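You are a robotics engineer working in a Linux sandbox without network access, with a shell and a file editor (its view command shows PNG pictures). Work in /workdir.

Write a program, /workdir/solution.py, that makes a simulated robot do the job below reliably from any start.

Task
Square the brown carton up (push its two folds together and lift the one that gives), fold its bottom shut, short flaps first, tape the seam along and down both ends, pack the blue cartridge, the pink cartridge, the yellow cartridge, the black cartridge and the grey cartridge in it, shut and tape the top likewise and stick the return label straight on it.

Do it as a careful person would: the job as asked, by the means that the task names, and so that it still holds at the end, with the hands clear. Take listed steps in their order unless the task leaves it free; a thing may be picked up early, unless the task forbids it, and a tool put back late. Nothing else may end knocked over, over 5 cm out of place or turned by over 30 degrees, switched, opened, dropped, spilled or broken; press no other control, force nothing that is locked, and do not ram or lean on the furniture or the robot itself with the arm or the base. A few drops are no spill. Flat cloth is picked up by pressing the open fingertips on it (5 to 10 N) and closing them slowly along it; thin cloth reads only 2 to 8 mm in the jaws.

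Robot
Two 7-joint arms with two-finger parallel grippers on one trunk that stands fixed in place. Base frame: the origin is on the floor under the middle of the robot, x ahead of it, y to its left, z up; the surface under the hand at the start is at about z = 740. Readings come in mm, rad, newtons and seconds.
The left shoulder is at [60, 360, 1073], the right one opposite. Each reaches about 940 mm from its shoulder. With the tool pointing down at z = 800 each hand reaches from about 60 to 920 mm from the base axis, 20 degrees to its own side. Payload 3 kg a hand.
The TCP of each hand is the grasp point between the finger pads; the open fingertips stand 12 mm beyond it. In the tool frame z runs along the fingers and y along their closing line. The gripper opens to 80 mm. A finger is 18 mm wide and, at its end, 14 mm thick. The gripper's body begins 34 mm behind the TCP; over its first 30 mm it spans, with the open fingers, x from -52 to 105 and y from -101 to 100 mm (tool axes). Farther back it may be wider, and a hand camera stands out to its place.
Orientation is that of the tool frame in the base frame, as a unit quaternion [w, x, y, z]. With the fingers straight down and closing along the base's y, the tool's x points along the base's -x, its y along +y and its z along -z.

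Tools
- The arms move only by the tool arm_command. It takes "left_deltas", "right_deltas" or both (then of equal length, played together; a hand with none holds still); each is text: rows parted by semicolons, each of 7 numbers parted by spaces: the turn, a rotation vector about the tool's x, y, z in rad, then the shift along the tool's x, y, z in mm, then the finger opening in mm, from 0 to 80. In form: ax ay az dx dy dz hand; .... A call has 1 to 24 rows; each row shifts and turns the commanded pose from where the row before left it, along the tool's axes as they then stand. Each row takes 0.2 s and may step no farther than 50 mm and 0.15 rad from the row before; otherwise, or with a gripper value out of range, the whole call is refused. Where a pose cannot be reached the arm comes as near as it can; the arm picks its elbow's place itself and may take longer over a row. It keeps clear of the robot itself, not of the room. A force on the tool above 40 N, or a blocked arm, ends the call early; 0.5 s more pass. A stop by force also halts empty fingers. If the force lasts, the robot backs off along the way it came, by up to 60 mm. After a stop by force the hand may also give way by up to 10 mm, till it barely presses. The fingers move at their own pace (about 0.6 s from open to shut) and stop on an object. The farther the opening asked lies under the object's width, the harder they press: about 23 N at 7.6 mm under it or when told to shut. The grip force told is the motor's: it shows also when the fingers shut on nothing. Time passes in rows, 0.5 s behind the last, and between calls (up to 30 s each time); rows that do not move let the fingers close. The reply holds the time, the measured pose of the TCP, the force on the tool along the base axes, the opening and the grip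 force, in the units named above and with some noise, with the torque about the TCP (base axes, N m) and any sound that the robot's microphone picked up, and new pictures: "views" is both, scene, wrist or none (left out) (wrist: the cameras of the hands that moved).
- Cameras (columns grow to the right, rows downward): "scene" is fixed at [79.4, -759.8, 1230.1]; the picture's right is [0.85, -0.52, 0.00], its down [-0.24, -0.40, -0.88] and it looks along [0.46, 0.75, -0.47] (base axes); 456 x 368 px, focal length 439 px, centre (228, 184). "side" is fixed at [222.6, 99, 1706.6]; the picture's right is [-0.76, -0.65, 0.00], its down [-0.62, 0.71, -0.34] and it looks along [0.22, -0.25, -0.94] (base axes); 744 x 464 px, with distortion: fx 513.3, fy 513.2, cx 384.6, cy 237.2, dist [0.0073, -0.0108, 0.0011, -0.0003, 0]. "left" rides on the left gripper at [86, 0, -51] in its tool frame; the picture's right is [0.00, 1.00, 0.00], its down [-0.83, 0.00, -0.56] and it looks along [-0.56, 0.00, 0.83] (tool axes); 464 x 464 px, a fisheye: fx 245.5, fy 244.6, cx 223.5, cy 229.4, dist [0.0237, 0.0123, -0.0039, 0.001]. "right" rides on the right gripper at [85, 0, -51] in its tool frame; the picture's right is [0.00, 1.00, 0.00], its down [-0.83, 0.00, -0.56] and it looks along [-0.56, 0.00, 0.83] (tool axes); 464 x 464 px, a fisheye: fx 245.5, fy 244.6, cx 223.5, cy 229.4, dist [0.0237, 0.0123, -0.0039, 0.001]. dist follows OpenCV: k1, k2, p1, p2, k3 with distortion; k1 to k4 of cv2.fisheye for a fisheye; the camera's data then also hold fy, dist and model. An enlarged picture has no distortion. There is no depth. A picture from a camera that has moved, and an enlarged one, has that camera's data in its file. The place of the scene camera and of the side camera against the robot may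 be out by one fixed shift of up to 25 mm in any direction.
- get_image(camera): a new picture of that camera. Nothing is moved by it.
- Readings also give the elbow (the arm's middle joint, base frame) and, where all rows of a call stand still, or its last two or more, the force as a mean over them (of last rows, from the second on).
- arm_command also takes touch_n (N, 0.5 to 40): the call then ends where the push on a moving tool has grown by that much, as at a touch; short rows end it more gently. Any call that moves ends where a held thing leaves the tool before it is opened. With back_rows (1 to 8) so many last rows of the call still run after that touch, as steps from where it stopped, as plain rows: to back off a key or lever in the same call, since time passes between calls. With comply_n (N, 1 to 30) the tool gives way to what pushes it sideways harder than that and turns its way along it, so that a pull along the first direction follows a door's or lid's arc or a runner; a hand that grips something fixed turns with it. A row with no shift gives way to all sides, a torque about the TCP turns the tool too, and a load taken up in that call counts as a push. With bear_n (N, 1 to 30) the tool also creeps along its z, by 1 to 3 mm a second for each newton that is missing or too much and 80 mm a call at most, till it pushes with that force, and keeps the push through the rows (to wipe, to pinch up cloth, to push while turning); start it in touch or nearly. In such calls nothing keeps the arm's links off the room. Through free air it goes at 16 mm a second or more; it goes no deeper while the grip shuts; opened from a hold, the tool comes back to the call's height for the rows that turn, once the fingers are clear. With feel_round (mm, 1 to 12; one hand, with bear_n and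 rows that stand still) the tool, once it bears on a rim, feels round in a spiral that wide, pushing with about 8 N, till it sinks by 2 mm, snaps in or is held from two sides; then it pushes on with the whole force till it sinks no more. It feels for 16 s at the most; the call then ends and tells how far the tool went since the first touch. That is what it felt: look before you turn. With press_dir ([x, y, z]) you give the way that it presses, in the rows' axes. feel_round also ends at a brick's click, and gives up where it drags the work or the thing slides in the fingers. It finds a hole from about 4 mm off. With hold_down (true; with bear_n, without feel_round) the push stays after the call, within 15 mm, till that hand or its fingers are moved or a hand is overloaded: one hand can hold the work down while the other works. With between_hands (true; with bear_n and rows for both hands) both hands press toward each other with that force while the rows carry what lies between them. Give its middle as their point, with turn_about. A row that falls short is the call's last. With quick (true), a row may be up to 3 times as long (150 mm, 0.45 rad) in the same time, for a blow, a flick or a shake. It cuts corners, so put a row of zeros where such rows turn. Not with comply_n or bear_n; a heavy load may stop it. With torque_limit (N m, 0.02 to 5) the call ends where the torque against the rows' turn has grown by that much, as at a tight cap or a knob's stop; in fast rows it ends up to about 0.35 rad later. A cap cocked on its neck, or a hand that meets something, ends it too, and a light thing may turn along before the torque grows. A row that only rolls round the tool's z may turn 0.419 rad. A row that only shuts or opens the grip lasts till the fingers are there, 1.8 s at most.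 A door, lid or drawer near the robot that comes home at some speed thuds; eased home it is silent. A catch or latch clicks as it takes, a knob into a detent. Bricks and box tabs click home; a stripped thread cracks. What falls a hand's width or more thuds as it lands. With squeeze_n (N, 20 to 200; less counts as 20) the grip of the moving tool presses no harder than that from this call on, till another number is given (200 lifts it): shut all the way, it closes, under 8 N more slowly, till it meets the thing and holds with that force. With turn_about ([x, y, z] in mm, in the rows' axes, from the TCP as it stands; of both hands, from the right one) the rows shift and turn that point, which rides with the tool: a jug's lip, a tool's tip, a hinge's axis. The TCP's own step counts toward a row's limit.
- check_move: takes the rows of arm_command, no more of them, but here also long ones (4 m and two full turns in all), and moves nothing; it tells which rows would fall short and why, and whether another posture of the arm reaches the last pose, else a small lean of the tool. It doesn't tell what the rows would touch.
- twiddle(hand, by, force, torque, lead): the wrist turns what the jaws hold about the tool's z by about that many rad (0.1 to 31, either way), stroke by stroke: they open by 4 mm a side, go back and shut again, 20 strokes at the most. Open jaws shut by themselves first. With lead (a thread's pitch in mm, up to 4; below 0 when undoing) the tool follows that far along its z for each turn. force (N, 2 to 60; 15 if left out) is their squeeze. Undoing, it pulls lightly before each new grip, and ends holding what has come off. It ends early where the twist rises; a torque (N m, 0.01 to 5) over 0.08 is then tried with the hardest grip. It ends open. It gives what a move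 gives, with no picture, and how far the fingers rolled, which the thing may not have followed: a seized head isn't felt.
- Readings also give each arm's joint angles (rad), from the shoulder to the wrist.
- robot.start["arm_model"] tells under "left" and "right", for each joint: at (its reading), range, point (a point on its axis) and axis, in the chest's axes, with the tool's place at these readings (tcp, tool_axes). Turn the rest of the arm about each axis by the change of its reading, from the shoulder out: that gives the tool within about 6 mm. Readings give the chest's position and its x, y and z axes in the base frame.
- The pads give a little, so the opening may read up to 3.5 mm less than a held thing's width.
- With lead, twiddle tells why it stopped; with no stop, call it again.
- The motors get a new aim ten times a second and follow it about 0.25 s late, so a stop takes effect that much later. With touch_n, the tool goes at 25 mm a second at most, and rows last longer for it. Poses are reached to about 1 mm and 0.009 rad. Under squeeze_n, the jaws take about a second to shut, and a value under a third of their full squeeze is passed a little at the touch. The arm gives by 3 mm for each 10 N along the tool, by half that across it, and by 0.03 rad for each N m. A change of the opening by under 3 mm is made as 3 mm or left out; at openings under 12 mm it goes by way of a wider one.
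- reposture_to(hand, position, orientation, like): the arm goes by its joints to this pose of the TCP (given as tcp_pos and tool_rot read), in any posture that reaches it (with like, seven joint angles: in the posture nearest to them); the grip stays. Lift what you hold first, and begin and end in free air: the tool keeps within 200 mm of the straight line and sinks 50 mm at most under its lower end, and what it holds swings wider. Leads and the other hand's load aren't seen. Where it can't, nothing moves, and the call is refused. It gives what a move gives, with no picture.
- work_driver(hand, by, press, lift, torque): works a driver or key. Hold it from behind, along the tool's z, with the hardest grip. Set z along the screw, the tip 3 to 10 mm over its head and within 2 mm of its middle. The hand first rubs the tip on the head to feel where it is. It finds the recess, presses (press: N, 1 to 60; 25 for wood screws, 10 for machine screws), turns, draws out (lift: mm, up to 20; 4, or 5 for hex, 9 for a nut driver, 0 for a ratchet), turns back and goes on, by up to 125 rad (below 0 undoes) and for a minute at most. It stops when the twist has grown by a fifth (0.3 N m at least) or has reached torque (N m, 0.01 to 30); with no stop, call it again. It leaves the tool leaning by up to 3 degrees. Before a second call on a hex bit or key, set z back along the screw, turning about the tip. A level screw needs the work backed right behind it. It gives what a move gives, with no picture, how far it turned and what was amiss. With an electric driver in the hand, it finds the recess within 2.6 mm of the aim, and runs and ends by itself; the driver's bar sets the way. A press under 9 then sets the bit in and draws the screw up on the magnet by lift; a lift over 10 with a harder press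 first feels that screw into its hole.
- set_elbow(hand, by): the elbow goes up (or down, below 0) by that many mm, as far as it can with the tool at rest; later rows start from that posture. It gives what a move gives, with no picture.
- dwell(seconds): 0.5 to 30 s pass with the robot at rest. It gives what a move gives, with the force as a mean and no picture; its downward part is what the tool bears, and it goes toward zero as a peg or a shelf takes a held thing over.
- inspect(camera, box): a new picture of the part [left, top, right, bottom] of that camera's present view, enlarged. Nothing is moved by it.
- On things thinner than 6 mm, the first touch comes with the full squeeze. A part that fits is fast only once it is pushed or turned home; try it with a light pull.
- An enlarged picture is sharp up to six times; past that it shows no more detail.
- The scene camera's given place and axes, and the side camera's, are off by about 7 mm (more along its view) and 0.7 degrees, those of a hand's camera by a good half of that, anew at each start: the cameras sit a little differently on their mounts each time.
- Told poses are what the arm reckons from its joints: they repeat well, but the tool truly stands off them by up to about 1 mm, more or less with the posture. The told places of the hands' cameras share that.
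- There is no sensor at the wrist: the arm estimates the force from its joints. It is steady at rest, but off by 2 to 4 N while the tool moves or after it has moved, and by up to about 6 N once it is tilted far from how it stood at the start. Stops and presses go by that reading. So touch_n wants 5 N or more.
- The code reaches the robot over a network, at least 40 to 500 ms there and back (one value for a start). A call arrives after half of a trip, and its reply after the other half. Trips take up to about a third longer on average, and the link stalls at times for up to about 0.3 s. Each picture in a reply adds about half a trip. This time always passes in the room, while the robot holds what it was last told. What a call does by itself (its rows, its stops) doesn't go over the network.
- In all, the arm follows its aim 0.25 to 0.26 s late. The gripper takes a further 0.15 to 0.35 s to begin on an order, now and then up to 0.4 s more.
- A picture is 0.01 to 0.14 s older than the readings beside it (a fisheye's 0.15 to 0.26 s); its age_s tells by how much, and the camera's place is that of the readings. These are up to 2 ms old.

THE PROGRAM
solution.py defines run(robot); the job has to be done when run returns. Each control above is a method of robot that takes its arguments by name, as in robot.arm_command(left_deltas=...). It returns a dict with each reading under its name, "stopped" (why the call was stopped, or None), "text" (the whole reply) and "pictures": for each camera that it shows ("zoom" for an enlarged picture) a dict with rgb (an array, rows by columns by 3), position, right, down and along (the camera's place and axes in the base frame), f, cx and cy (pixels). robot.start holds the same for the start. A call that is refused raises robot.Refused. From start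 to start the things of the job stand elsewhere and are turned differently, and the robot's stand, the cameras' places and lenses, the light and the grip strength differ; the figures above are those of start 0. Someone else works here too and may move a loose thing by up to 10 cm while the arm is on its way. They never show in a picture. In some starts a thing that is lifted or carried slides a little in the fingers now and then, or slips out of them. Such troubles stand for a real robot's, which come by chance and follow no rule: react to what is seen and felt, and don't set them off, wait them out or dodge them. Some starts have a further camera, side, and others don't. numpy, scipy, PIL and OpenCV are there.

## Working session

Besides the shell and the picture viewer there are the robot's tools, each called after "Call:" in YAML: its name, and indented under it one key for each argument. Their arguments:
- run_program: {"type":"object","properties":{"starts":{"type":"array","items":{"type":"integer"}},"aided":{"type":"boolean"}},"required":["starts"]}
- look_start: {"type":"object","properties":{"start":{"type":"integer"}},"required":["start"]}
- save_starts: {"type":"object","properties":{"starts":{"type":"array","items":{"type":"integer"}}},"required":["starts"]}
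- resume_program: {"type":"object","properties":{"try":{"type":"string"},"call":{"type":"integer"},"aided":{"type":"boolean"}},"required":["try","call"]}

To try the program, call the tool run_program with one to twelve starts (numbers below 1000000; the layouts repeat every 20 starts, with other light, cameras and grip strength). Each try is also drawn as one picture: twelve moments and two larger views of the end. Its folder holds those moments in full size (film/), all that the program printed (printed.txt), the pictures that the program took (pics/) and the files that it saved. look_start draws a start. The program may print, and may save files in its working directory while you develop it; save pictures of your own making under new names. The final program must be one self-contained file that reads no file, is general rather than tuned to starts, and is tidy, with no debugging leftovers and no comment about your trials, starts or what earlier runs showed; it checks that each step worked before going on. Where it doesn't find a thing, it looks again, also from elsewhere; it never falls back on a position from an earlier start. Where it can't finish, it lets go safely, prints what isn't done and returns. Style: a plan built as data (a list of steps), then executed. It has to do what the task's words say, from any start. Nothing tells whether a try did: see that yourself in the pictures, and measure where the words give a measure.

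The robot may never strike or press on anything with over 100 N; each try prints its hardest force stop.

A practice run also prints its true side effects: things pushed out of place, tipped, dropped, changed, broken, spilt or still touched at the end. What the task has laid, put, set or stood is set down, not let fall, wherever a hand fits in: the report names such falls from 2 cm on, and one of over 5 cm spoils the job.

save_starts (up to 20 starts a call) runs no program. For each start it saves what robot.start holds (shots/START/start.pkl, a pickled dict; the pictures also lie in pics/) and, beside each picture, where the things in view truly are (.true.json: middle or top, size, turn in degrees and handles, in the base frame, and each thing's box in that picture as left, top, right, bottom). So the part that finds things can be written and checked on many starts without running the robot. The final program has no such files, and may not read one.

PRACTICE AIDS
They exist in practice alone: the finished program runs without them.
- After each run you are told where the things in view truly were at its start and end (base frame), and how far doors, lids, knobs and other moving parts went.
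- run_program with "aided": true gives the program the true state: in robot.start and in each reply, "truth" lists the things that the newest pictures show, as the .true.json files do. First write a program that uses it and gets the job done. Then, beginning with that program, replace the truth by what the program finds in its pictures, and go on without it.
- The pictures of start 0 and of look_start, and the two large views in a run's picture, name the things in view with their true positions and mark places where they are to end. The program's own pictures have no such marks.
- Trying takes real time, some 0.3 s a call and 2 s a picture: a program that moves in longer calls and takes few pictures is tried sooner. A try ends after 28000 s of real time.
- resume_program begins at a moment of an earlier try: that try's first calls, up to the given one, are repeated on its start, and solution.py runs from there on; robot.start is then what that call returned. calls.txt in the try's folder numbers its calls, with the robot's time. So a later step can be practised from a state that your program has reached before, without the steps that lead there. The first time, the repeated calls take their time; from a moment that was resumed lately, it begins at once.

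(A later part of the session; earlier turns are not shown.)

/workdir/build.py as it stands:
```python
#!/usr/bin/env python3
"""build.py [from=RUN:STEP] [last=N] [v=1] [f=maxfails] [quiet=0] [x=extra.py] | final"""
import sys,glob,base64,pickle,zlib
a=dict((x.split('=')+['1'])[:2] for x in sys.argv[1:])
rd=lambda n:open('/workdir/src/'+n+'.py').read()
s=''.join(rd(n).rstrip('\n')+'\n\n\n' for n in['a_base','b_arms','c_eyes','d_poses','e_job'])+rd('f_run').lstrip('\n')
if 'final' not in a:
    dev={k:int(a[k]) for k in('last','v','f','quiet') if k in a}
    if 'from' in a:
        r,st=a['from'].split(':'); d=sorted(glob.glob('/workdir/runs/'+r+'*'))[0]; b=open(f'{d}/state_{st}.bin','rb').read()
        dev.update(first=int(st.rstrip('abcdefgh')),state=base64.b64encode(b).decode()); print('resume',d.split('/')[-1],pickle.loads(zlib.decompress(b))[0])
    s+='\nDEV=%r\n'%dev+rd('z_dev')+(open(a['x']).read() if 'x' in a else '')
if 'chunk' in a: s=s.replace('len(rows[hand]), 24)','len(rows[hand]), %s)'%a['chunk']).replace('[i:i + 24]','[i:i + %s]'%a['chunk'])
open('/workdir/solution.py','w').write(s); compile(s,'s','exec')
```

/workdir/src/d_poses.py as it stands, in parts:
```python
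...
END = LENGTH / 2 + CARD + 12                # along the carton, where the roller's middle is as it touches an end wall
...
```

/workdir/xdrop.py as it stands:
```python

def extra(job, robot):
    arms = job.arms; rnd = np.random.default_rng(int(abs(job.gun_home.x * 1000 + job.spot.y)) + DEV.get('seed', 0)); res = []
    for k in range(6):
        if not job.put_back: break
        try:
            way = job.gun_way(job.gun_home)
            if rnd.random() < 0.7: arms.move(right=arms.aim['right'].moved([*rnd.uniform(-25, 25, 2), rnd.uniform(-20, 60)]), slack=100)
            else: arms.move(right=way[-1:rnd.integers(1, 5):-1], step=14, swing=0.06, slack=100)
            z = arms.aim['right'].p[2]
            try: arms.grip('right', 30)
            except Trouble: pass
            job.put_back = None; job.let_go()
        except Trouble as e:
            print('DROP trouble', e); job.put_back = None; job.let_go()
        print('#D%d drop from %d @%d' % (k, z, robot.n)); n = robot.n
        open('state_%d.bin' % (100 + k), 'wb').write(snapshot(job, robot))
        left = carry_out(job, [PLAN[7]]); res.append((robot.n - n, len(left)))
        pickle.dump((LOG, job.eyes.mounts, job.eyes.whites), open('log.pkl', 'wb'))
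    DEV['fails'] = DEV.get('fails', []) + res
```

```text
truly, at the start (base frame, mm): brown carton middle [449.0, -223.0, 742.0], turned -69.0 degrees; blue cartridge middle [376.0, -25.0, 764.0], turned -85.0 degrees; brown carton inside top [408.0, -239.0, 818.0], turned -69.0 degrees; pink cartridge middle [432.0, -22.0, 764.0], turned -90.0 degrees; yellow cartridge middle [488.0, -20.0, 764.0], turned -86.0 degrees; black cartridge middle [544.0, -17.0, 764.0], turned -84.0 degrees; grey cartridge middle [599.0, -15.0, 764.0], turned -89.0 degrees; return label middle [458.0, 146.0, 815.0], turned -95.0 degrees; label feeder middle [491.0, 143.0, 777.0], turned -95.0 degrees; brown carton back wall middle [504.0, -362.0, 751.0], turned to 178.0 degrees (shut 90.0, open 0.0); brown carton back top flap middle [587.0, -330.0, 751.0], turned to 0.0 degrees (shut 90.0, open 0.0); brown carton right wall middle [517.0, -395.0, 744.0], turned to 2.0 degrees (shut 90.0, open 0.0); brown carton back bottom flap middle [421.0, -395.0, 751.0], turned to 0.0 degrees (shut 90.0, open 0.0); brown carton right bottom flap middle [438.0, -426.0, 744.0], turned to -0.0 degrees (shut 90.0, open 0.0); brown carton front top flap middle [532.0, -190.0, 742.0], turned to 0.0 degrees (shut 90.0, open 0.0); brown carton left wall middle [436.0, -190.0, 748.0], turned to 2.0 degrees (shut 90.0, open 0.0)
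truly, at the end (base frame, mm): brown carton middle [359.0, -210.0, 866.0], turned -90.0 degrees; blue cartridge middle [376.0, -25.0, 764.0], turned -85.0 degrees; brown carton inside top [435.0, -210.0, 911.0], turned -90.0 degrees; pink cartridge middle [432.0, -22.0, 764.0], turned -90.0 degrees; yellow cartridge middle [488.0, -20.0, 764.0], turned -86.0 degrees; black cartridge middle [544.0, -17.0, 764.0], turned -84.0 degrees; grey cartridge middle [599.0, -15.0, 764.0], turned -89.0 degrees; return label middle [458.0, 146.0, 815.0], turned -95.0 degrees; green tape gun middle [367.0, -555.0, 782.0], turned -8.0 degrees; green two-by-four brick middle [601.0, 550.0, 752.0], turned 91.0 degrees; brown carton right wall middle [435.0, -323.0, 866.0], turned to 89.0 degrees (shut 90.0, open 0.0); label feeder middle [491.0, 143.0, 777.0], turned -95.0 degrees; blue two-by-two brick middle [661.0, 533.0, 752.0], turned -92.0 degrees; brown carton right bottom flap middle [436.0, -285.0, 913.0], turned to 90.0 degrees (shut 90.0, open 0.0); black two-by-four building plate middle [732.0, 519.0, 745.0], turned -89.0 degrees
truly, parts that move: brown carton back wall turns from 90 (shut) to 0 (open) degrees: 178 at the start, 45 to 178 on the way, 91 at the end; brown carton back top flap turns from 90 (shut) to 0 (open) degrees: 0 at the start, 0 to 0.5 on the way, 0.5 at the end; brown carton right wall turns from 90 (shut) to 0 (open) degrees: 2 at the start, 2 to 135 on the way, 89 at the end; brown carton back bottom flap turns from 90 (shut) to 0 (open) degrees: 0 at the start, -2 to 90.3 on the way, 52.9 at the end; brown carton right bottom flap turns from 90 (shut) to 0 (open) degrees: -0 at the start, -0 to 150.4 on the way, 90 at the end; brown carton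 front top flap turns from 90 (shut) to 0 (open) degrees: 0 at the start, -0.4 to 0.9 on the way, 0.2 at the end; brown carton left wall turns from 90 (shut) to 0 (open) degrees: 2 at the start, 2 to 97 on the way, 89 at the end; brown carton left top flap turns from 90 (shut) to 0 (open) degrees: 0 at the start, 0 to 0 on the way, 0 at the end
 272 -574 1087] F[1 5 0] g80.0  
    601 FALLEN [ 287 -545  352    8   33  -93] true [ 367 -555  782] y-8 t90 err [-1 -1 -2] 0
   602 r [ 328 -546 1070] F[2 4 1] g80.0 RP 
   603 r [ 330 -548 1025] F[ 2  1 -1] g77.1  
Could not take the tape gun for the bottom: the right hand fell short of its pose
   604 r [ 329 -547 1070] F[ 1  1 -1] g77.1  
   605 r [ 400 -650 1090] F[0 1 1] g77.1 RP 
                                                                                                                                                                                                                                                                                                                                                                                                                                                                                                                                                                                                                                                                                                                                                                                                                                                                                                                                                                                                                                                                                                                                                                                                                                                                                                                                                                                                                                                                                                                                                                                                                                                                                                                              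                                                                                                                                                                                                                                                                                                                                                  
END t1266 [(7, 'stopped in row 5 (right hand): the held thing left'), (113, 0), (49, 0), (72, 0), (160, 1)]

start 13: the program ran to its end; ended at 1156 s after 569 calls; force stops 0; side effects: none; picture: runs/106_start13/film.png
truly, at the start (base frame, mm): brown carton middle [446.0, -76.0, 742.0], turned -75.0 degrees; blue cartridge middle [353.0, 143.0, 764.0], turned -93.0 degrees; brown carton inside top [403.0, -87.0, 818.0], turned -75.0 degrees; pink cartridge middle [409.0, 138.0, 764.0], turned -98.0 degrees; yellow cartridge middle [465.0, 134.0, 764.0], turned -94.0 degrees; black cartridge middle [521.0, 129.0, 764.0], turned -92.0 degrees; grey cartridge middle [576.0, 125.0, 764.0], turned -97.0 degrees; return label middle [417.0, 284.0, 815.0], turned -84.0 degrees; brown carton back wall middle [485.0, -220.0, 751.0], turned to 178.0 degrees (shut 90.0, open 0.0); brown carton back top flap middle [571.0, -197.0, 751.0], turned to 0.0 degrees (shut 90.0, open 0.0); brown carton front top flap middle [531.0, -52.0, 742.0], turned to 0.0 degrees (shut 90.0, open 0.0); brown carton left wall middle [436.0, -42.0, 748.0], turned to 2.0 degrees (shut 90.0, open 0.0); brown carton right wall middle [495.0, -254.0, 744.0], turned to 2.0 degrees (shut 90.0, open 0.0); brown carton left top flap middle [518.0, -19.0, 748.0], turned to 0.0 degrees (shut 90.0, open 0.0); brown carton right top flap middle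 [577.0, -231.0, 744.0], turned to -0.0 degrees (shut 90.0, open 0.0); brown carton back bottom flap middle [400.0, -244.0, 751.0], turned to 0.0 degrees (shut 90.0, open 0.0)
truly, at the end (base frame, mm): brown carton middle [379.0, -176.0, 866.0], turned -130.0 degrees; blue cartridge middle [353.0, 143.0, 764.0], turned -93.0 degrees; brown carton inside top [438.0, -225.0, 911.0], turned -130.0 degrees; pink cartridge middle [409.0, 138.0, 764.0], turned -98.0 degrees; yellow cartridge middle [465.0, 134.0, 764.0], turned -94.0 degrees; black cartridge middle [521.0, 129.0, 764.0], turned -92.0 degrees; grey cartridge middle [576.0, 125.0, 764.0], turned -97.0 degrees; return label middle [417.0, 284.0, 815.0], turned -84.0 degrees; label feeder middle [449.0, 287.0, 777.0], turned -84.0 degrees; green tape gun middle [498.0, -505.0, 769.0], turned -22.0 degrees; brown carton right bottom flap middle [390.0, -286.0, 914.0], turned to 88.8 degrees (shut 90.0, open 0.0); brown carton right wall middle [364.0, -314.0, 866.0], turned to 87.5 degrees (shut 90.0, open 0.0); brown carton back bottom flap middle [469.0, -260.0, 940.0], turned to 52.8 degrees (shut 90.0, open 0.0); cartridge tray middle [465.0, 134.0, 747.0], turned -95.0 degrees; brown carton back wall middle [493.0, -279.0, 866.0], turned to 92.5 degrees (shut 90.0, open 0.0)
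truly, parts that move: brown carton back wall turns from 90 (shut) to 0 (open) degrees: 178 at the start, 45 to 178 on the way, 92.5 at the end; brown carton back top flap turns from 90 (shut) to 0 (open) degrees: 0 at the start, 0 to 0.6 on the way, 0.4 at the end; brown carton front top flap turns from 90 (shut) to 0 (open) degrees: 0 at the start, 0 to 0.8 on the way, -0 at the end; brown carton left wall turns from 90 (shut) to 0 (open) degrees: 2 at the start, 2 to 97 on the way, 87.5 at the end; brown carton right wall turns from 90 (shut) to 0 (open) degrees: 2 at the start, 2 to 135 on the way, 87.5 at the end; brown carton left top flap turns from 90 (shut) to 0 (open) degrees: 0 at the start, 0 to 0 on the way, 0 at the end; brown carton right top flap turns from 90 (shut) to 0 (open) degrees: -0 at the start, -0 to -0 on the way, -0 at the end; brown carton back bottom flap turns from 90 (shut) to 0 (open) degrees: 0 at the start, -2.1 to 90.3 on the way, 52.8 at the end
-3] g21.9/33  
   563 r [ 462 -509  795] F[ 1  3 -3] g21.9/32  
   564 r [ 462 -509  771] F[ 3  2 -2] g21.9/33  stopped in row 10 (right hand): the force on the tool changed by as much as was asked; the commanded pose now 
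   565 r [ 462 -509  771] F[2 2 0] g45.0  
   566 r [ 462 -509  831] F[ 2  2 -1] g45.0  
Could not take the tape gun for the bottom: the gun does not lie in its place
   567 r [ 462 -509 1070] F[2 3 2] g45.0  
   568 r [ 400 -650 1090] F[1 2 1] g45.0 RP 
                                                                                                                                                                                                                                                                                                                                                                                                                                                                                                                                                                                                                                                                                                                                                                                                                                                                                                                                                                                                                                                                                                                                                                                                                                                                                                                                                                                                                                                                                                                                                                                                                                                                                                                                                                                                                                                                                                                                                                                                                                                                                
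END t1156 [(415, 1)]

start 15: the program ran to its end; ended at 1134 s after 521 calls; force stops 0; side effects: return gun is still touched; picture: runs/106_start15/film.png
truly, at the start (base frame, mm): brown carton middle [461.0, -229.0, 742.0], turned -107.0 degrees; blue cartridge middle [343.0, -17.0, 764.0], turned -88.0 degrees; brown carton inside top [419.0, -216.0, 818.0], turned -107.0 degrees; pink cartridge middle [399.0, -17.0, 764.0], turned -93.0 degrees; yellow cartridge middle [455.0, -17.0, 764.0], turned -89.0 degrees; black cartridge middle [511.0, -17.0, 764.0], turned -87.0 degrees; grey cartridge middle [567.0, -17.0, 764.0], turned -92.0 degrees; return label middle [408.0, 129.0, 815.0], turned -82.0 degrees; brown carton front top flap middle [546.0, -255.0, 742.0], turned to 0.0 degrees (shut 90.0, open 0.0); brown carton left top flap middle [553.0, -220.0, 748.0], turned to 0.0 degrees (shut 90.0, open 0.0); brown carton back top flap middle [502.0, -398.0, 751.0], turned to 0.0 degrees (shut 90.0, open 0.0); carton leaflet middle [809.0, -299.0, 873.0], turned -105.0 degrees; brown carton left wall middle [472.0, -195.0, 748.0], turned to 2.0 degrees (shut 90.0, open 0.0); brown carton back wall middle [417.0, -372.0, 751.0], turned to 178.0 degrees (shut 90.0, open 0.0); label feeder middle [441.0, 134.0, 777.0], turned -82.0 degrees; brown carton left bottom flap middle [391.0, -170.0, 748.0], turned to 0.0 degrees (shut 90.0, open 0.0)
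truly, at the end (base frame, mm): brown carton middle [386.0, -267.0, 866.0], turned -142.0 degrees; blue cartridge middle [343.0, -17.0, 764.0], turned -88.0 degrees; brown carton inside top [434.0, -328.0, 911.0], turned -142.0 degrees; pink cartridge middle [399.0, -17.0, 764.0], turned -93.0 degrees; yellow cartridge middle [455.0, -17.0, 764.0], turned -89.0 degrees; black cartridge middle [511.0, -17.0, 764.0], turned -87.0 degrees; grey cartridge middle [567.0, -17.0, 764.0], turned -92.0 degrees; return label middle [408.0, 129.0, 815.0], turned -82.0 degrees; green tape gun middle [452.0, -592.0, 1157.0], turned -85.0 degrees; brown carton back bottom flap middle [460.0, -366.0, 940.0], turned to 53.0 degrees (shut 90.0, open 0.0); brown carton right bottom flap middle [375.0, -375.0, 912.0], turned to 92.6 degrees (shut 90.0, open 0.0); green two-by-four brick middle [551.0, 550.0, 752.0], turned 91.0 degrees; brown carton back wall middle [479.0, -390.0, 866.0], turned to 91.5 degrees (shut 90.0, open 0.0); brown carton right wall middle [345.0, -398.0, 866.0], turned to 88.5 degrees (shut 90.0, open 0.0); blue two-by-two brick middle [611.0, 533.0, 752.0], turned -92.0 degrees; brown carton front bottom flap middle [405.0, -291.0, 941.0], turned to 50.9 degrees (shut 90.0, open 0.0)
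truly, parts that move: brown carton front top flap turns from 90 (shut) to 0 (open) degrees: 0 at the start, 0 to 0.9 on the way, 0.9 at the end; brown carton left top flap turns from 90 (shut) to 0 (open) degrees: 0 at the start, 0 to 0 on the way, 0 at the end; brown carton back top flap turns from 90 (shut) to 0 (open) degrees: 0 at the start, -0.4 to 0.3 on the way, -0.4 at the end; brown carton left wall turns from 90 (shut) to 0 (open) degrees: 2 at the start, 2 to 135 on the way, 88.5 at the end; brown carton back wall turns from 90 (shut) to 0 (open) degrees: 178 at the start, 45 to 178 on the way, 91.5 at the end; brown carton left bottom flap turns from 90 (shut) to 0 (open) degrees: 0 at the start, 0 to 144.7 on the way, 88.1 at the end; brown carton back bottom flap turns from 90 (shut) to 0 (open) degrees: 0 at the start, -2 to 90.3 on the way, 53 at the end; brown carton front bottom flap turns from 90 (shut) to 0 (open) degrees: 0 at the start, 0 to 88.1 on the way, 50.9 at the end
un (363 -629 -12) err -0.7 0.5 -0.2
   514 r [ 416 -641  821] F[-1  0  0] g45.0  
   515 r [ 416 -642  770] F[-1  0  2] g45.0  
   516 r [ 416 -641  770] F[-2  0  1] g22.0/35  
   517 r [ 415 -641  799] F[-2 -1 -5] g22.0/35  
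   518 r [ 422 -624 1081] F[ 0  1 -5] g22.0/35  
   519 r [ 433 -594 1179] F[ 0 -2 -4] g22.0/34  
   520 r [ 435 -590 1189] F[ 2 -2 -3] g22.0/35  
    521 droop 0.7 true -0.4 c [-32.2  17.1   0.5] grasp 54.0
                                                                                                                                                                                                                                                                                                                                                                                                                                                                                                                                                                                                                                                                                                                                                                                                                                                                                                                                                                                                                                                                                                                                                                                                                                                                                                                                                                                                                                                                                                                                                                                                                                                                                                                                                                                                                                                                                                                                                                                                                                                                                
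END t1133 [(78, 0), (49, 0), (66, 0), (49, 0), (49, 0), (49, 0)]

start 17: the program ran to its end; ended at 612 s after 265 calls; force stops 0; side effects: none; picture: runs/106_start17/film.png
truly, at the start (base frame, mm): brown carton middle [551.0, -167.0, 742.0], turned -103.0 degrees; blue cartridge middle [482.0, 30.0, 764.0], turned -83.0 degrees; brown carton inside top [508.0, -157.0, 818.0], turned -103.0 degrees; pink cartridge middle [537.0, 35.0, 764.0], turned -88.0 degrees; yellow cartridge middle [593.0, 40.0, 764.0], turned -84.0 degrees; black cartridge middle [649.0, 45.0, 764.0], turned -82.0 degrees; grey cartridge middle [705.0, 50.0, 764.0], turned -87.0 degrees; return label middle [532.0, 188.0, 815.0], turned -90.0 degrees; label feeder middle [565.0, 188.0, 777.0], turned -90.0 degrees; brown carton back wall middle [516.0, -313.0, 751.0], turned to 178.0 degrees (shut 90.0, open 0.0); brown carton back bottom flap middle [430.0, -292.0, 751.0], turned to 0.0 degrees (shut 90.0, open 0.0); brown carton back top flap middle [603.0, -334.0, 751.0], turned to 0.0 degrees (shut 90.0, open 0.0); brown carton left wall middle [559.0, -133.0, 748.0], turned to 2.0 degrees (shut 90.0, open 0.0); brown carton right bottom flap middle [426.0, -327.0, 744.0], turned to -0.0 degrees (shut 90.0, open 0.0); brown carton front bottom flap middle [465.0, -147.0, 742.0], turned to 0.0 degrees (shut 90.0, open 0.0); brown carton left bottom flap middle [477.0, -113.0, 748.0], turned to 0.0 degrees (shut 90.0, open 0.0)
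truly, at the end (base frame, mm): brown carton middle [441.0, -252.0, 866.0], turned -147.0 degrees; blue cartridge middle [482.0, 30.0, 764.0], turned -83.0 degrees; brown carton inside top [483.0, -316.0, 911.0], turned -147.0 degrees; pink cartridge middle [537.0, 35.0, 764.0], turned -88.0 degrees; yellow cartridge middle [593.0, 40.0, 764.0], turned -84.0 degrees; black cartridge middle [649.0, 45.0, 764.0], turned -82.0 degrees; grey cartridge middle [705.0, 50.0, 764.0], turned -87.0 degrees; return label middle [532.0, 188.0, 815.0], turned -90.0 degrees; brown carton right bottom flap middle [419.0, -359.0, 912.0], turned to 91.1 degrees (shut 90.0, open 0.0); brown carton back bottom flap middle [503.0, -358.0, 940.0], turned to 53.0 degrees (shut 90.0, open 0.0); brown carton right wall middle [386.0, -379.0, 866.0], turned to 87.4 degrees (shut 90.0, open 0.0); brown carton back wall middle [519.0, -384.0, 866.0], turned to 92.6 degrees (shut 90.0, open 0.0); label feeder middle [565.0, 188.0, 777.0], turned -90.0 degrees; green tape gun middle [662.0, -695.0, 769.0], turned 170.0 degrees; brown carton front bottom flap middle [457.0, -277.0, 941.0], turned to 52.0 degrees (shut 90.0, open 0.0); brown carton right top flap middle [386.0, -379.0, 782.0], turned to 0.0 degrees (shut 90.0, open 0.0)
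truly, parts that move: brown carton back wall turns from 90 (shut) to 0 (open) degrees: 178 at the start, 45 to 178 on the way, 92.6 at the end; brown carton back bottom flap turns from 90 (shut) to 0 (open) degrees: 0 at the start, -1.9 to 90.3 on the way, 53 at the end; brown carton back top flap turns from 90 (shut) to 0 (open) degrees: 0 at the start, 0 to 0.3 on the way, 0 at the end; brown carton left wall turns from 90 (shut) to 0 (open) degrees: 2 at the start, 2 to 98.2 on the way, 87.4 at the end; brown carton right bottom flap turns from 90 (shut) to 0 (open) degrees: -0 at the start, -0 to 152.1 on the way, 91.1 at the end; brown carton front bottom flap turns from 90 (shut) to 0 (open) degrees: 0 at the start, 0 to 89.2 on the way, 52 at the end; brown carton left bottom flap turns from 90 (shut) to 0 (open) degrees: 0 at the start, 0 to 147 on the way, 88.8 at the end; brown carton front top flap turns from 90 (shut) to 0 (open) degrees: 0 at the start, -0.2 to 1 on the way, -0.2 at the end
1088] F[1 1 1] g79.6  
   260 r [ 700 -748 1088] F[0 0 0] g79.6  
    261 FALLEN [ 743 -728  169   30    0 -178] true [ 662 -695  769] y170 t180 err [ 1 -1 -1] -1
   262 r [ 712 -698 1070] F[0 1 0] g79.6 RP 
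   263 r [ 759 -721  891] F[0 0 1] g44.6  
Could not take the tape gun for the bottom: the right hand fell short of its pose
   264 r [ 711 -696 1070] F[1 0 0] g44.6  
   265 r [ 400 -650 1090] F[1 1 0] g44.6 RP 
                                                                                                                                                                                                                                                                                                                                                                                                                                                                                                                                                                                                                                                                                                                                                                                                                                                                                                                                                                                                                                                                                                                                                                                                                                                                                                                                                                                                                                                                                                                                                                                                                                                                                                                                                                                                                                                                                                                                                                                                                                                                                
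END t612 [(7, 'stopped in row 8 (right hand): the held thing left'), (64, 1)]

start 19: the program ran to its end; ended at 1284 s after 569 calls; force stops 0; side effects: return gun is still touched; picture: runs/106_start19/film.png
truly, at the start (base frame, mm): brown carton middle [475.0, -150.0, 742.0], turned -109.0 degrees; blue cartridge middle [345.0, 84.0, 764.0], turned -92.0 degrees; brown carton inside top [432.0, -135.0, 818.0], turned -109.0 degrees; pink cartridge middle [401.0, 80.0, 764.0], turned -97.0 degrees; yellow cartridge middle [457.0, 76.0, 764.0], turned -93.0 degrees; black cartridge middle [512.0, 72.0, 764.0], turned -91.0 degrees; grey cartridge middle [568.0, 68.0, 764.0], turned -96.0 degrees; return label middle [422.0, 231.0, 815.0], turned -95.0 degrees; label feeder middle [455.0, 228.0, 777.0], turned -95.0 degrees; carton leaflet middle [801.0, -193.0, 873.0], turned -95.0 degrees; brown carton left top flap middle [566.0, -143.0, 748.0], turned to 0.0 degrees (shut 90.0, open 0.0); brown carton front top flap middle [559.0, -178.0, 742.0], turned to 0.0 degrees (shut 90.0, open 0.0); brown carton left wall middle [486.0, -116.0, 748.0], turned to 2.0 degrees (shut 90.0, open 0.0); brown carton back top flap middle [511.0, -320.0, 751.0], turned to 0.0 degrees (shut 90.0, open 0.0); cartridge tray middle [456.0, 76.0, 747.0], turned -94.0 degrees; brown carton back wall middle [427.0, -292.0, 751.0], turned to 178.0 degrees (shut 90.0, open 0.0)
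truly, at the end (base frame, mm): brown carton middle [381.0, -225.0, 866.0], turned -135.0 degrees; blue cartridge middle [345.0, 84.0, 764.0], turned -92.0 degrees; brown carton inside top [436.0, -279.0, 911.0], turned -135.0 degrees; pink cartridge middle [401.0, 80.0, 764.0], turned -97.0 degrees; yellow cartridge middle [457.0, 76.0, 764.0], turned -93.0 degrees; black cartridge middle [512.0, 72.0, 764.0], turned -91.0 degrees; grey cartridge middle [568.0, 68.0, 764.0], turned -96.0 degrees; return label middle [422.0, 231.0, 815.0], turned -95.0 degrees; green tape gun middle [452.0, -538.0, 1159.0], turned 144.0 degrees; brown carton back bottom flap middle [466.0, -314.0, 940.0], turned to 52.7 degrees (shut 90.0, open 0.0); brown carton right bottom flap middle [383.0, -333.0, 914.0], turned to 89.3 degrees (shut 90.0, open 0.0); label feeder middle [455.0, 228.0, 777.0], turned -95.0 degrees; brown carton right wall middle [356.0, -360.0, 866.0], turned to 88.4 degrees (shut 90.0, open 0.0); brown carton back wall middle [488.0, -336.0, 866.0], turned to 91.6 degrees (shut 90.0, open 0.0); brown carton front bottom flap middle [403.0, -246.0, 941.0], turned to 51.6 degrees (shut 90.0, open 0.0); brown carton left bottom flap middle [486.0, -227.0, 914.0], turned to 88.6 degrees (shut 90.0, open 0.0)
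truly, parts that move: brown carton left top flap turns from 90 (shut) to 0 (open) degrees: 0 at the start, 0 to 0 on the way, 0 at the end; brown carton front top flap turns from 90 (shut) to 0 (open) degrees: 0 at the start, -0.3 to 1.1 on the way, -0.3 at the end; brown carton left wall turns from 90 (shut) to 0 (open) degrees: 2 at the start, 2 to 135 on the way, 88.4 at the end; brown carton back top flap turns from 90 (shut) to 0 (open) degrees: 0 at the start, 0 to 0.8 on the way, 0.5 at the end; brown carton back wall turns from 90 (shut) to 0 (open) degrees: 178 at the start, 45 to 178 on the way, 91.6 at the end; brown carton right bottom flap turns from 90 (shut) to 0 (open) degrees: -0 at the start, -0 to 149.7 on the way, 89.3 at the end; brown carton back bottom flap turns from 90 (shut) to 0 (open) degrees: 0 at the start, -2.1 to 90.3 on the way, 52.7 at the end; brown carton left bottom flap turns from 90 (shut) to 0 (open) degrees: 0 at the start, 0 to 148.5 on the way, 88.6 at the end
559 gun (414 -532 -6) err -1.0 0.2 -0.1
   560 r [ 468 -537  820] F[-1  0  1] g44.9  
   561 r [ 469 -537  770] F[-1  0  0] g44.9  
   562 r [ 469 -537  770] F[0 0 0] g21.9/34  
   563 r [ 468 -537  799] F[-1  1 -5] g21.9/34  
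   564 r [ 457 -538 1086] F[-1  1 -4] g21.9/34  
   565 r [ 437 -540 1183] F[-2  0 -3] g21.9/34  
   566 r [ 435 -540 1189] F[-2 -1 -4] g21.9/34  
    567 droop 1.4 true 0.8 c [-30.4  16.8   1.3] grasp 54.0
                                                                                                                                                                                                                                                                                                                                                                                                                                                                                                                                                                                                                                                                                                                                                                                                                                                                                                                                                                                                                                                                                                                                                                                                                                                                                                                                                                                                                                                                                                                                                                                                                                                                                                                                                                                                                                                                                                                                                                                                                                                                                
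END t1283 [(49, 0), (95, 0), (49, 0), (48, 0), (78, 0), (79, 0)]
```

```bash
cd /workdir
cat > dr.sh <<'E'
#!/bin/bash
for d in runs/$1*; do echo "== ${d#runs/}"; awk '/^#D/{printf "\n %s z%s",$1,$4; n=0} /FALLEN/{n++; if(n<=2){s=$0; sub(/^ */,"",s); sub(/FALLEN /,"",s); sub(/true /,"T",s); gsub(/  +/," ",s); gsub(/\[ /,"[",s); sub(/ err.*/,"",s); if(n>1 || s!~/None/) sub(/ T.*/,"",s); printf " | %s",s}} /^Could not/{s=$0; sub(/^[^:]*: /,"",s); if(s!=last) printf " !%s",substr(s,1,28); last=s} END{print ""}' $d/printed.txt | grep -v '^$'; done
E
chmod +x dr.sh; ./dr.sh 106
```

```text
== 106_start0
 #D0 z1098 | 165 [284 -536 340 29 -1 -1]
 #D1 z1163 | 214 [674 -428 244 20 3 -178] | 249 [476 -527 350 29 -1 0]
 #D2 z1223 | 298 [619 -607 196 21 2 -181] | 330 [476 -527 350 29 -1 0]
 #D3 z1184 | 379 [714 -505 181 33 22 -90]
 #D4 z1194 | 434 [747 -525 211 22 3 -181] | 465 [477 -527 350 29 -1 0] !stopped in row 11 (right han !stopped in row 9 (right hand !stopped in row 9 (right hand !stopped in row 9 (right hand
== 106_start1
 !stopped in row 11 (right han !the carton did not slide alo
 #D0 z1221 | 216 [635 -693 184 23 2 -181]
 #D1 z1098 | 274 [280 -644 340 30 -1 -1]
 #D2 z1232 | 324 [612 -523 186 29 -2 -2]
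 #D3 z1133 | 376 [289 -471 302 30 -1 -1] | 406 [289 -470 302 31 -1 -1] !stopped in row 7 (right hand !stopped in row 6 (right hand
 #D4 z1178 | 512 [651 -787 169 24 2 -178]
 #D5 z1163 | 570 [603 -553 213 19 2 -179]
== 106_start10
 !stopped in row 10 (right han !the carton did not slide alo
 #D0 z1222 | 204 [759 -535 175 30 -2 -1]
 #D1 z1175 | 256 [685 -699 206 30 -1 -178] !stopped in row 3 (right hand | 292 [473 -628 327 31 0 -1]
 #D2 z1163 | 342 [639 -527 206 22 2 -181] !stopped in row 22 (right han | 382 [470 -604 0 30 0 0]
 #D3 z1181 | 432 [612 -553 152 30 -2 0]
 #D4 z1051 | 498 [382 -547 316 32 -1 0]
 #D5 z1231 | 548 [580 -451 193 31 -1 -2] | 578 [580 -451 194 30 -1 -2]
== 106_start11
 !stopped in row 5 (right hand | 176 [409 -636 355 28 0 0]
 #D0 z1248 | 212 [742 -657 200 21 2 -182] | 243 [473 -641 356 28 0 0]
 #D1 z1230 | 328 [650 -587 174 28 -1 -2]
 #D2 z1219 | 380 [696 -689 183 22 1 -183] !stopped in row 4 (right hand | 404 [603 -495 261 26 0 0]
 #D3 z1051 | 457 [369 -624 334 29 -1 -1] !stopped in row 13 (right han | 506 [422 -764 21 27 0 0] !stopped in row 20 (right han !the right hand fell short of
== 106_start13
 #D0 z1184 | 165 [734 -532 222 28 -1 -179] !the right hand fell short of | 208 [406 -486 337 29 -1 0] !the gun does not lie in its 
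== 106_start15
 #D0 z1214 | 178 [702 -646 197 23 2 -182] | 209 [413 -640 347 31 -1 0]
 #D1 z1210 | 259 [633 -569 168 30 -1 -2]
 #D2 z1196 | 311 [759 -561 164 31 -2 1] !the fingers met something on | 328 [759 -561 164 31 -2 0]
 #D3 z1203 | 380 [679 -455 186 31 -2 -2]
 #D4 z1248 | 432 [682 -492 184 31 -2 -2]
 #D5 z1179 | 484 [563 -537 173 30 -1 -2]
== 106_start17
 !stopped in row 8 (right hand | 177 [419 -583 351 29 0 0]
 #D0 z1183 | 213 [743 -728 169 30 -1 -179] !the right hand fell short of | 229 [743 -728 169 30 -1 -178]
== 106_start19
 #D0 z1219 | 166 [675 -418 191 30 -2 0]
 #D1 z1133 | 218 [359 -369 258 30 -1 2] | 253 [379 -372 250 29 -1 1]
 #D2 z1249 | 316 [702 -431 181 31 -2 0]
 #D3 z1207 | 368 [757 -534 184 35 21 -91]
 #D4 z1190 | 419 [657 -582 193 22 2 -182] | 450 [467 -539 354 30 -1 0]
 #D5 z1212 | 500 [652 -573 199 22 2 -181] | 532 [466 -539 354 29 -1 -1]
== 106_start2
 #D0 z1200 | 166 None T[541 -552 827] y-164 t90 | 173 None !the tape gun is not to be se
== 106_start3
 | 33 [638 -609 2 31 -1 0]
 #D0 z1224 | 191 [694 -863 163 20 4 -182] !the right hand fell short of | 207 [694 -863 162 19 4 -182]
== 106_start4
 #D0 z1221 | 165 [749 -724 187 22 3 -181] !the right hand fell short of | 181 [749 -724 187 22 3 -181]
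== 106_start7
 #D0 z1208 | 177 [681 -480 170 30 -2 -2]
 #D1 z1185 | 228 [710 -480 182 30 -2 -3]
 #D2 z1245 | 279 [717 -500 186 32 -2 -2]
 #D3 z1196 | 330 [713 -480 164 29 -2 -1]
 #D4 z1187 | 381 [705 -511 168 30 -2 -3]
 #D5 z1244 | 432 [702 -660 176 29 0 -176] !stopped in row 19 (right han | 467 [507 -554 342 29 -1 -1]
```

```bash
cd /workdir; wc -l src/*.py; ls
```

```text
   176 src/a_base.py
   224 src/b_arms.py
   711 src/c_eyes.py
   231 src/d_poses.py
   622 src/e_job.py
    32 src/f_run.py
    17 src/t_truth.py
   133 src/z_dev.py
  2146 total
ag1.py
ag2.py
bev.py
bik.py
build.py
cd1.py
cd2.py
cd3.py
dr.sh
dr1.py
dr2.py
ed.py
fl1.py
gv.py
kin.py
last.sh
lb1.py
leaflets.pkl
lg.sh
lib0.py
lr1.py
lr2.py
lr3.py
lr4.py
lz.sh
m.png
mock.py
mont.py
mounts.pkl
mounts2.pkl
o1.py
o10.py
o11.py
o2.py
o3.py
o4.py
o5.py
o6.py
o7.py
o8.py
o9.py
off.py
old
p1.py
p2.py
p3.py
p4.py
pics
pk1.py
pk2.py
pk3.py
pk4.py
rl.py
runs
scan1.py
scan2.py
shots
slips.py
solution.py
src
start0
sv.py
t1.py
t10.py
t11.py
t12.py
t2.py
t3.py
t4.py
t5.py
t6.py
t7.py
t8.py
t9.py
tri.py
v
ve.py
w1.py
w1.sh
x1.py
xdrop.py
xr1.py
```

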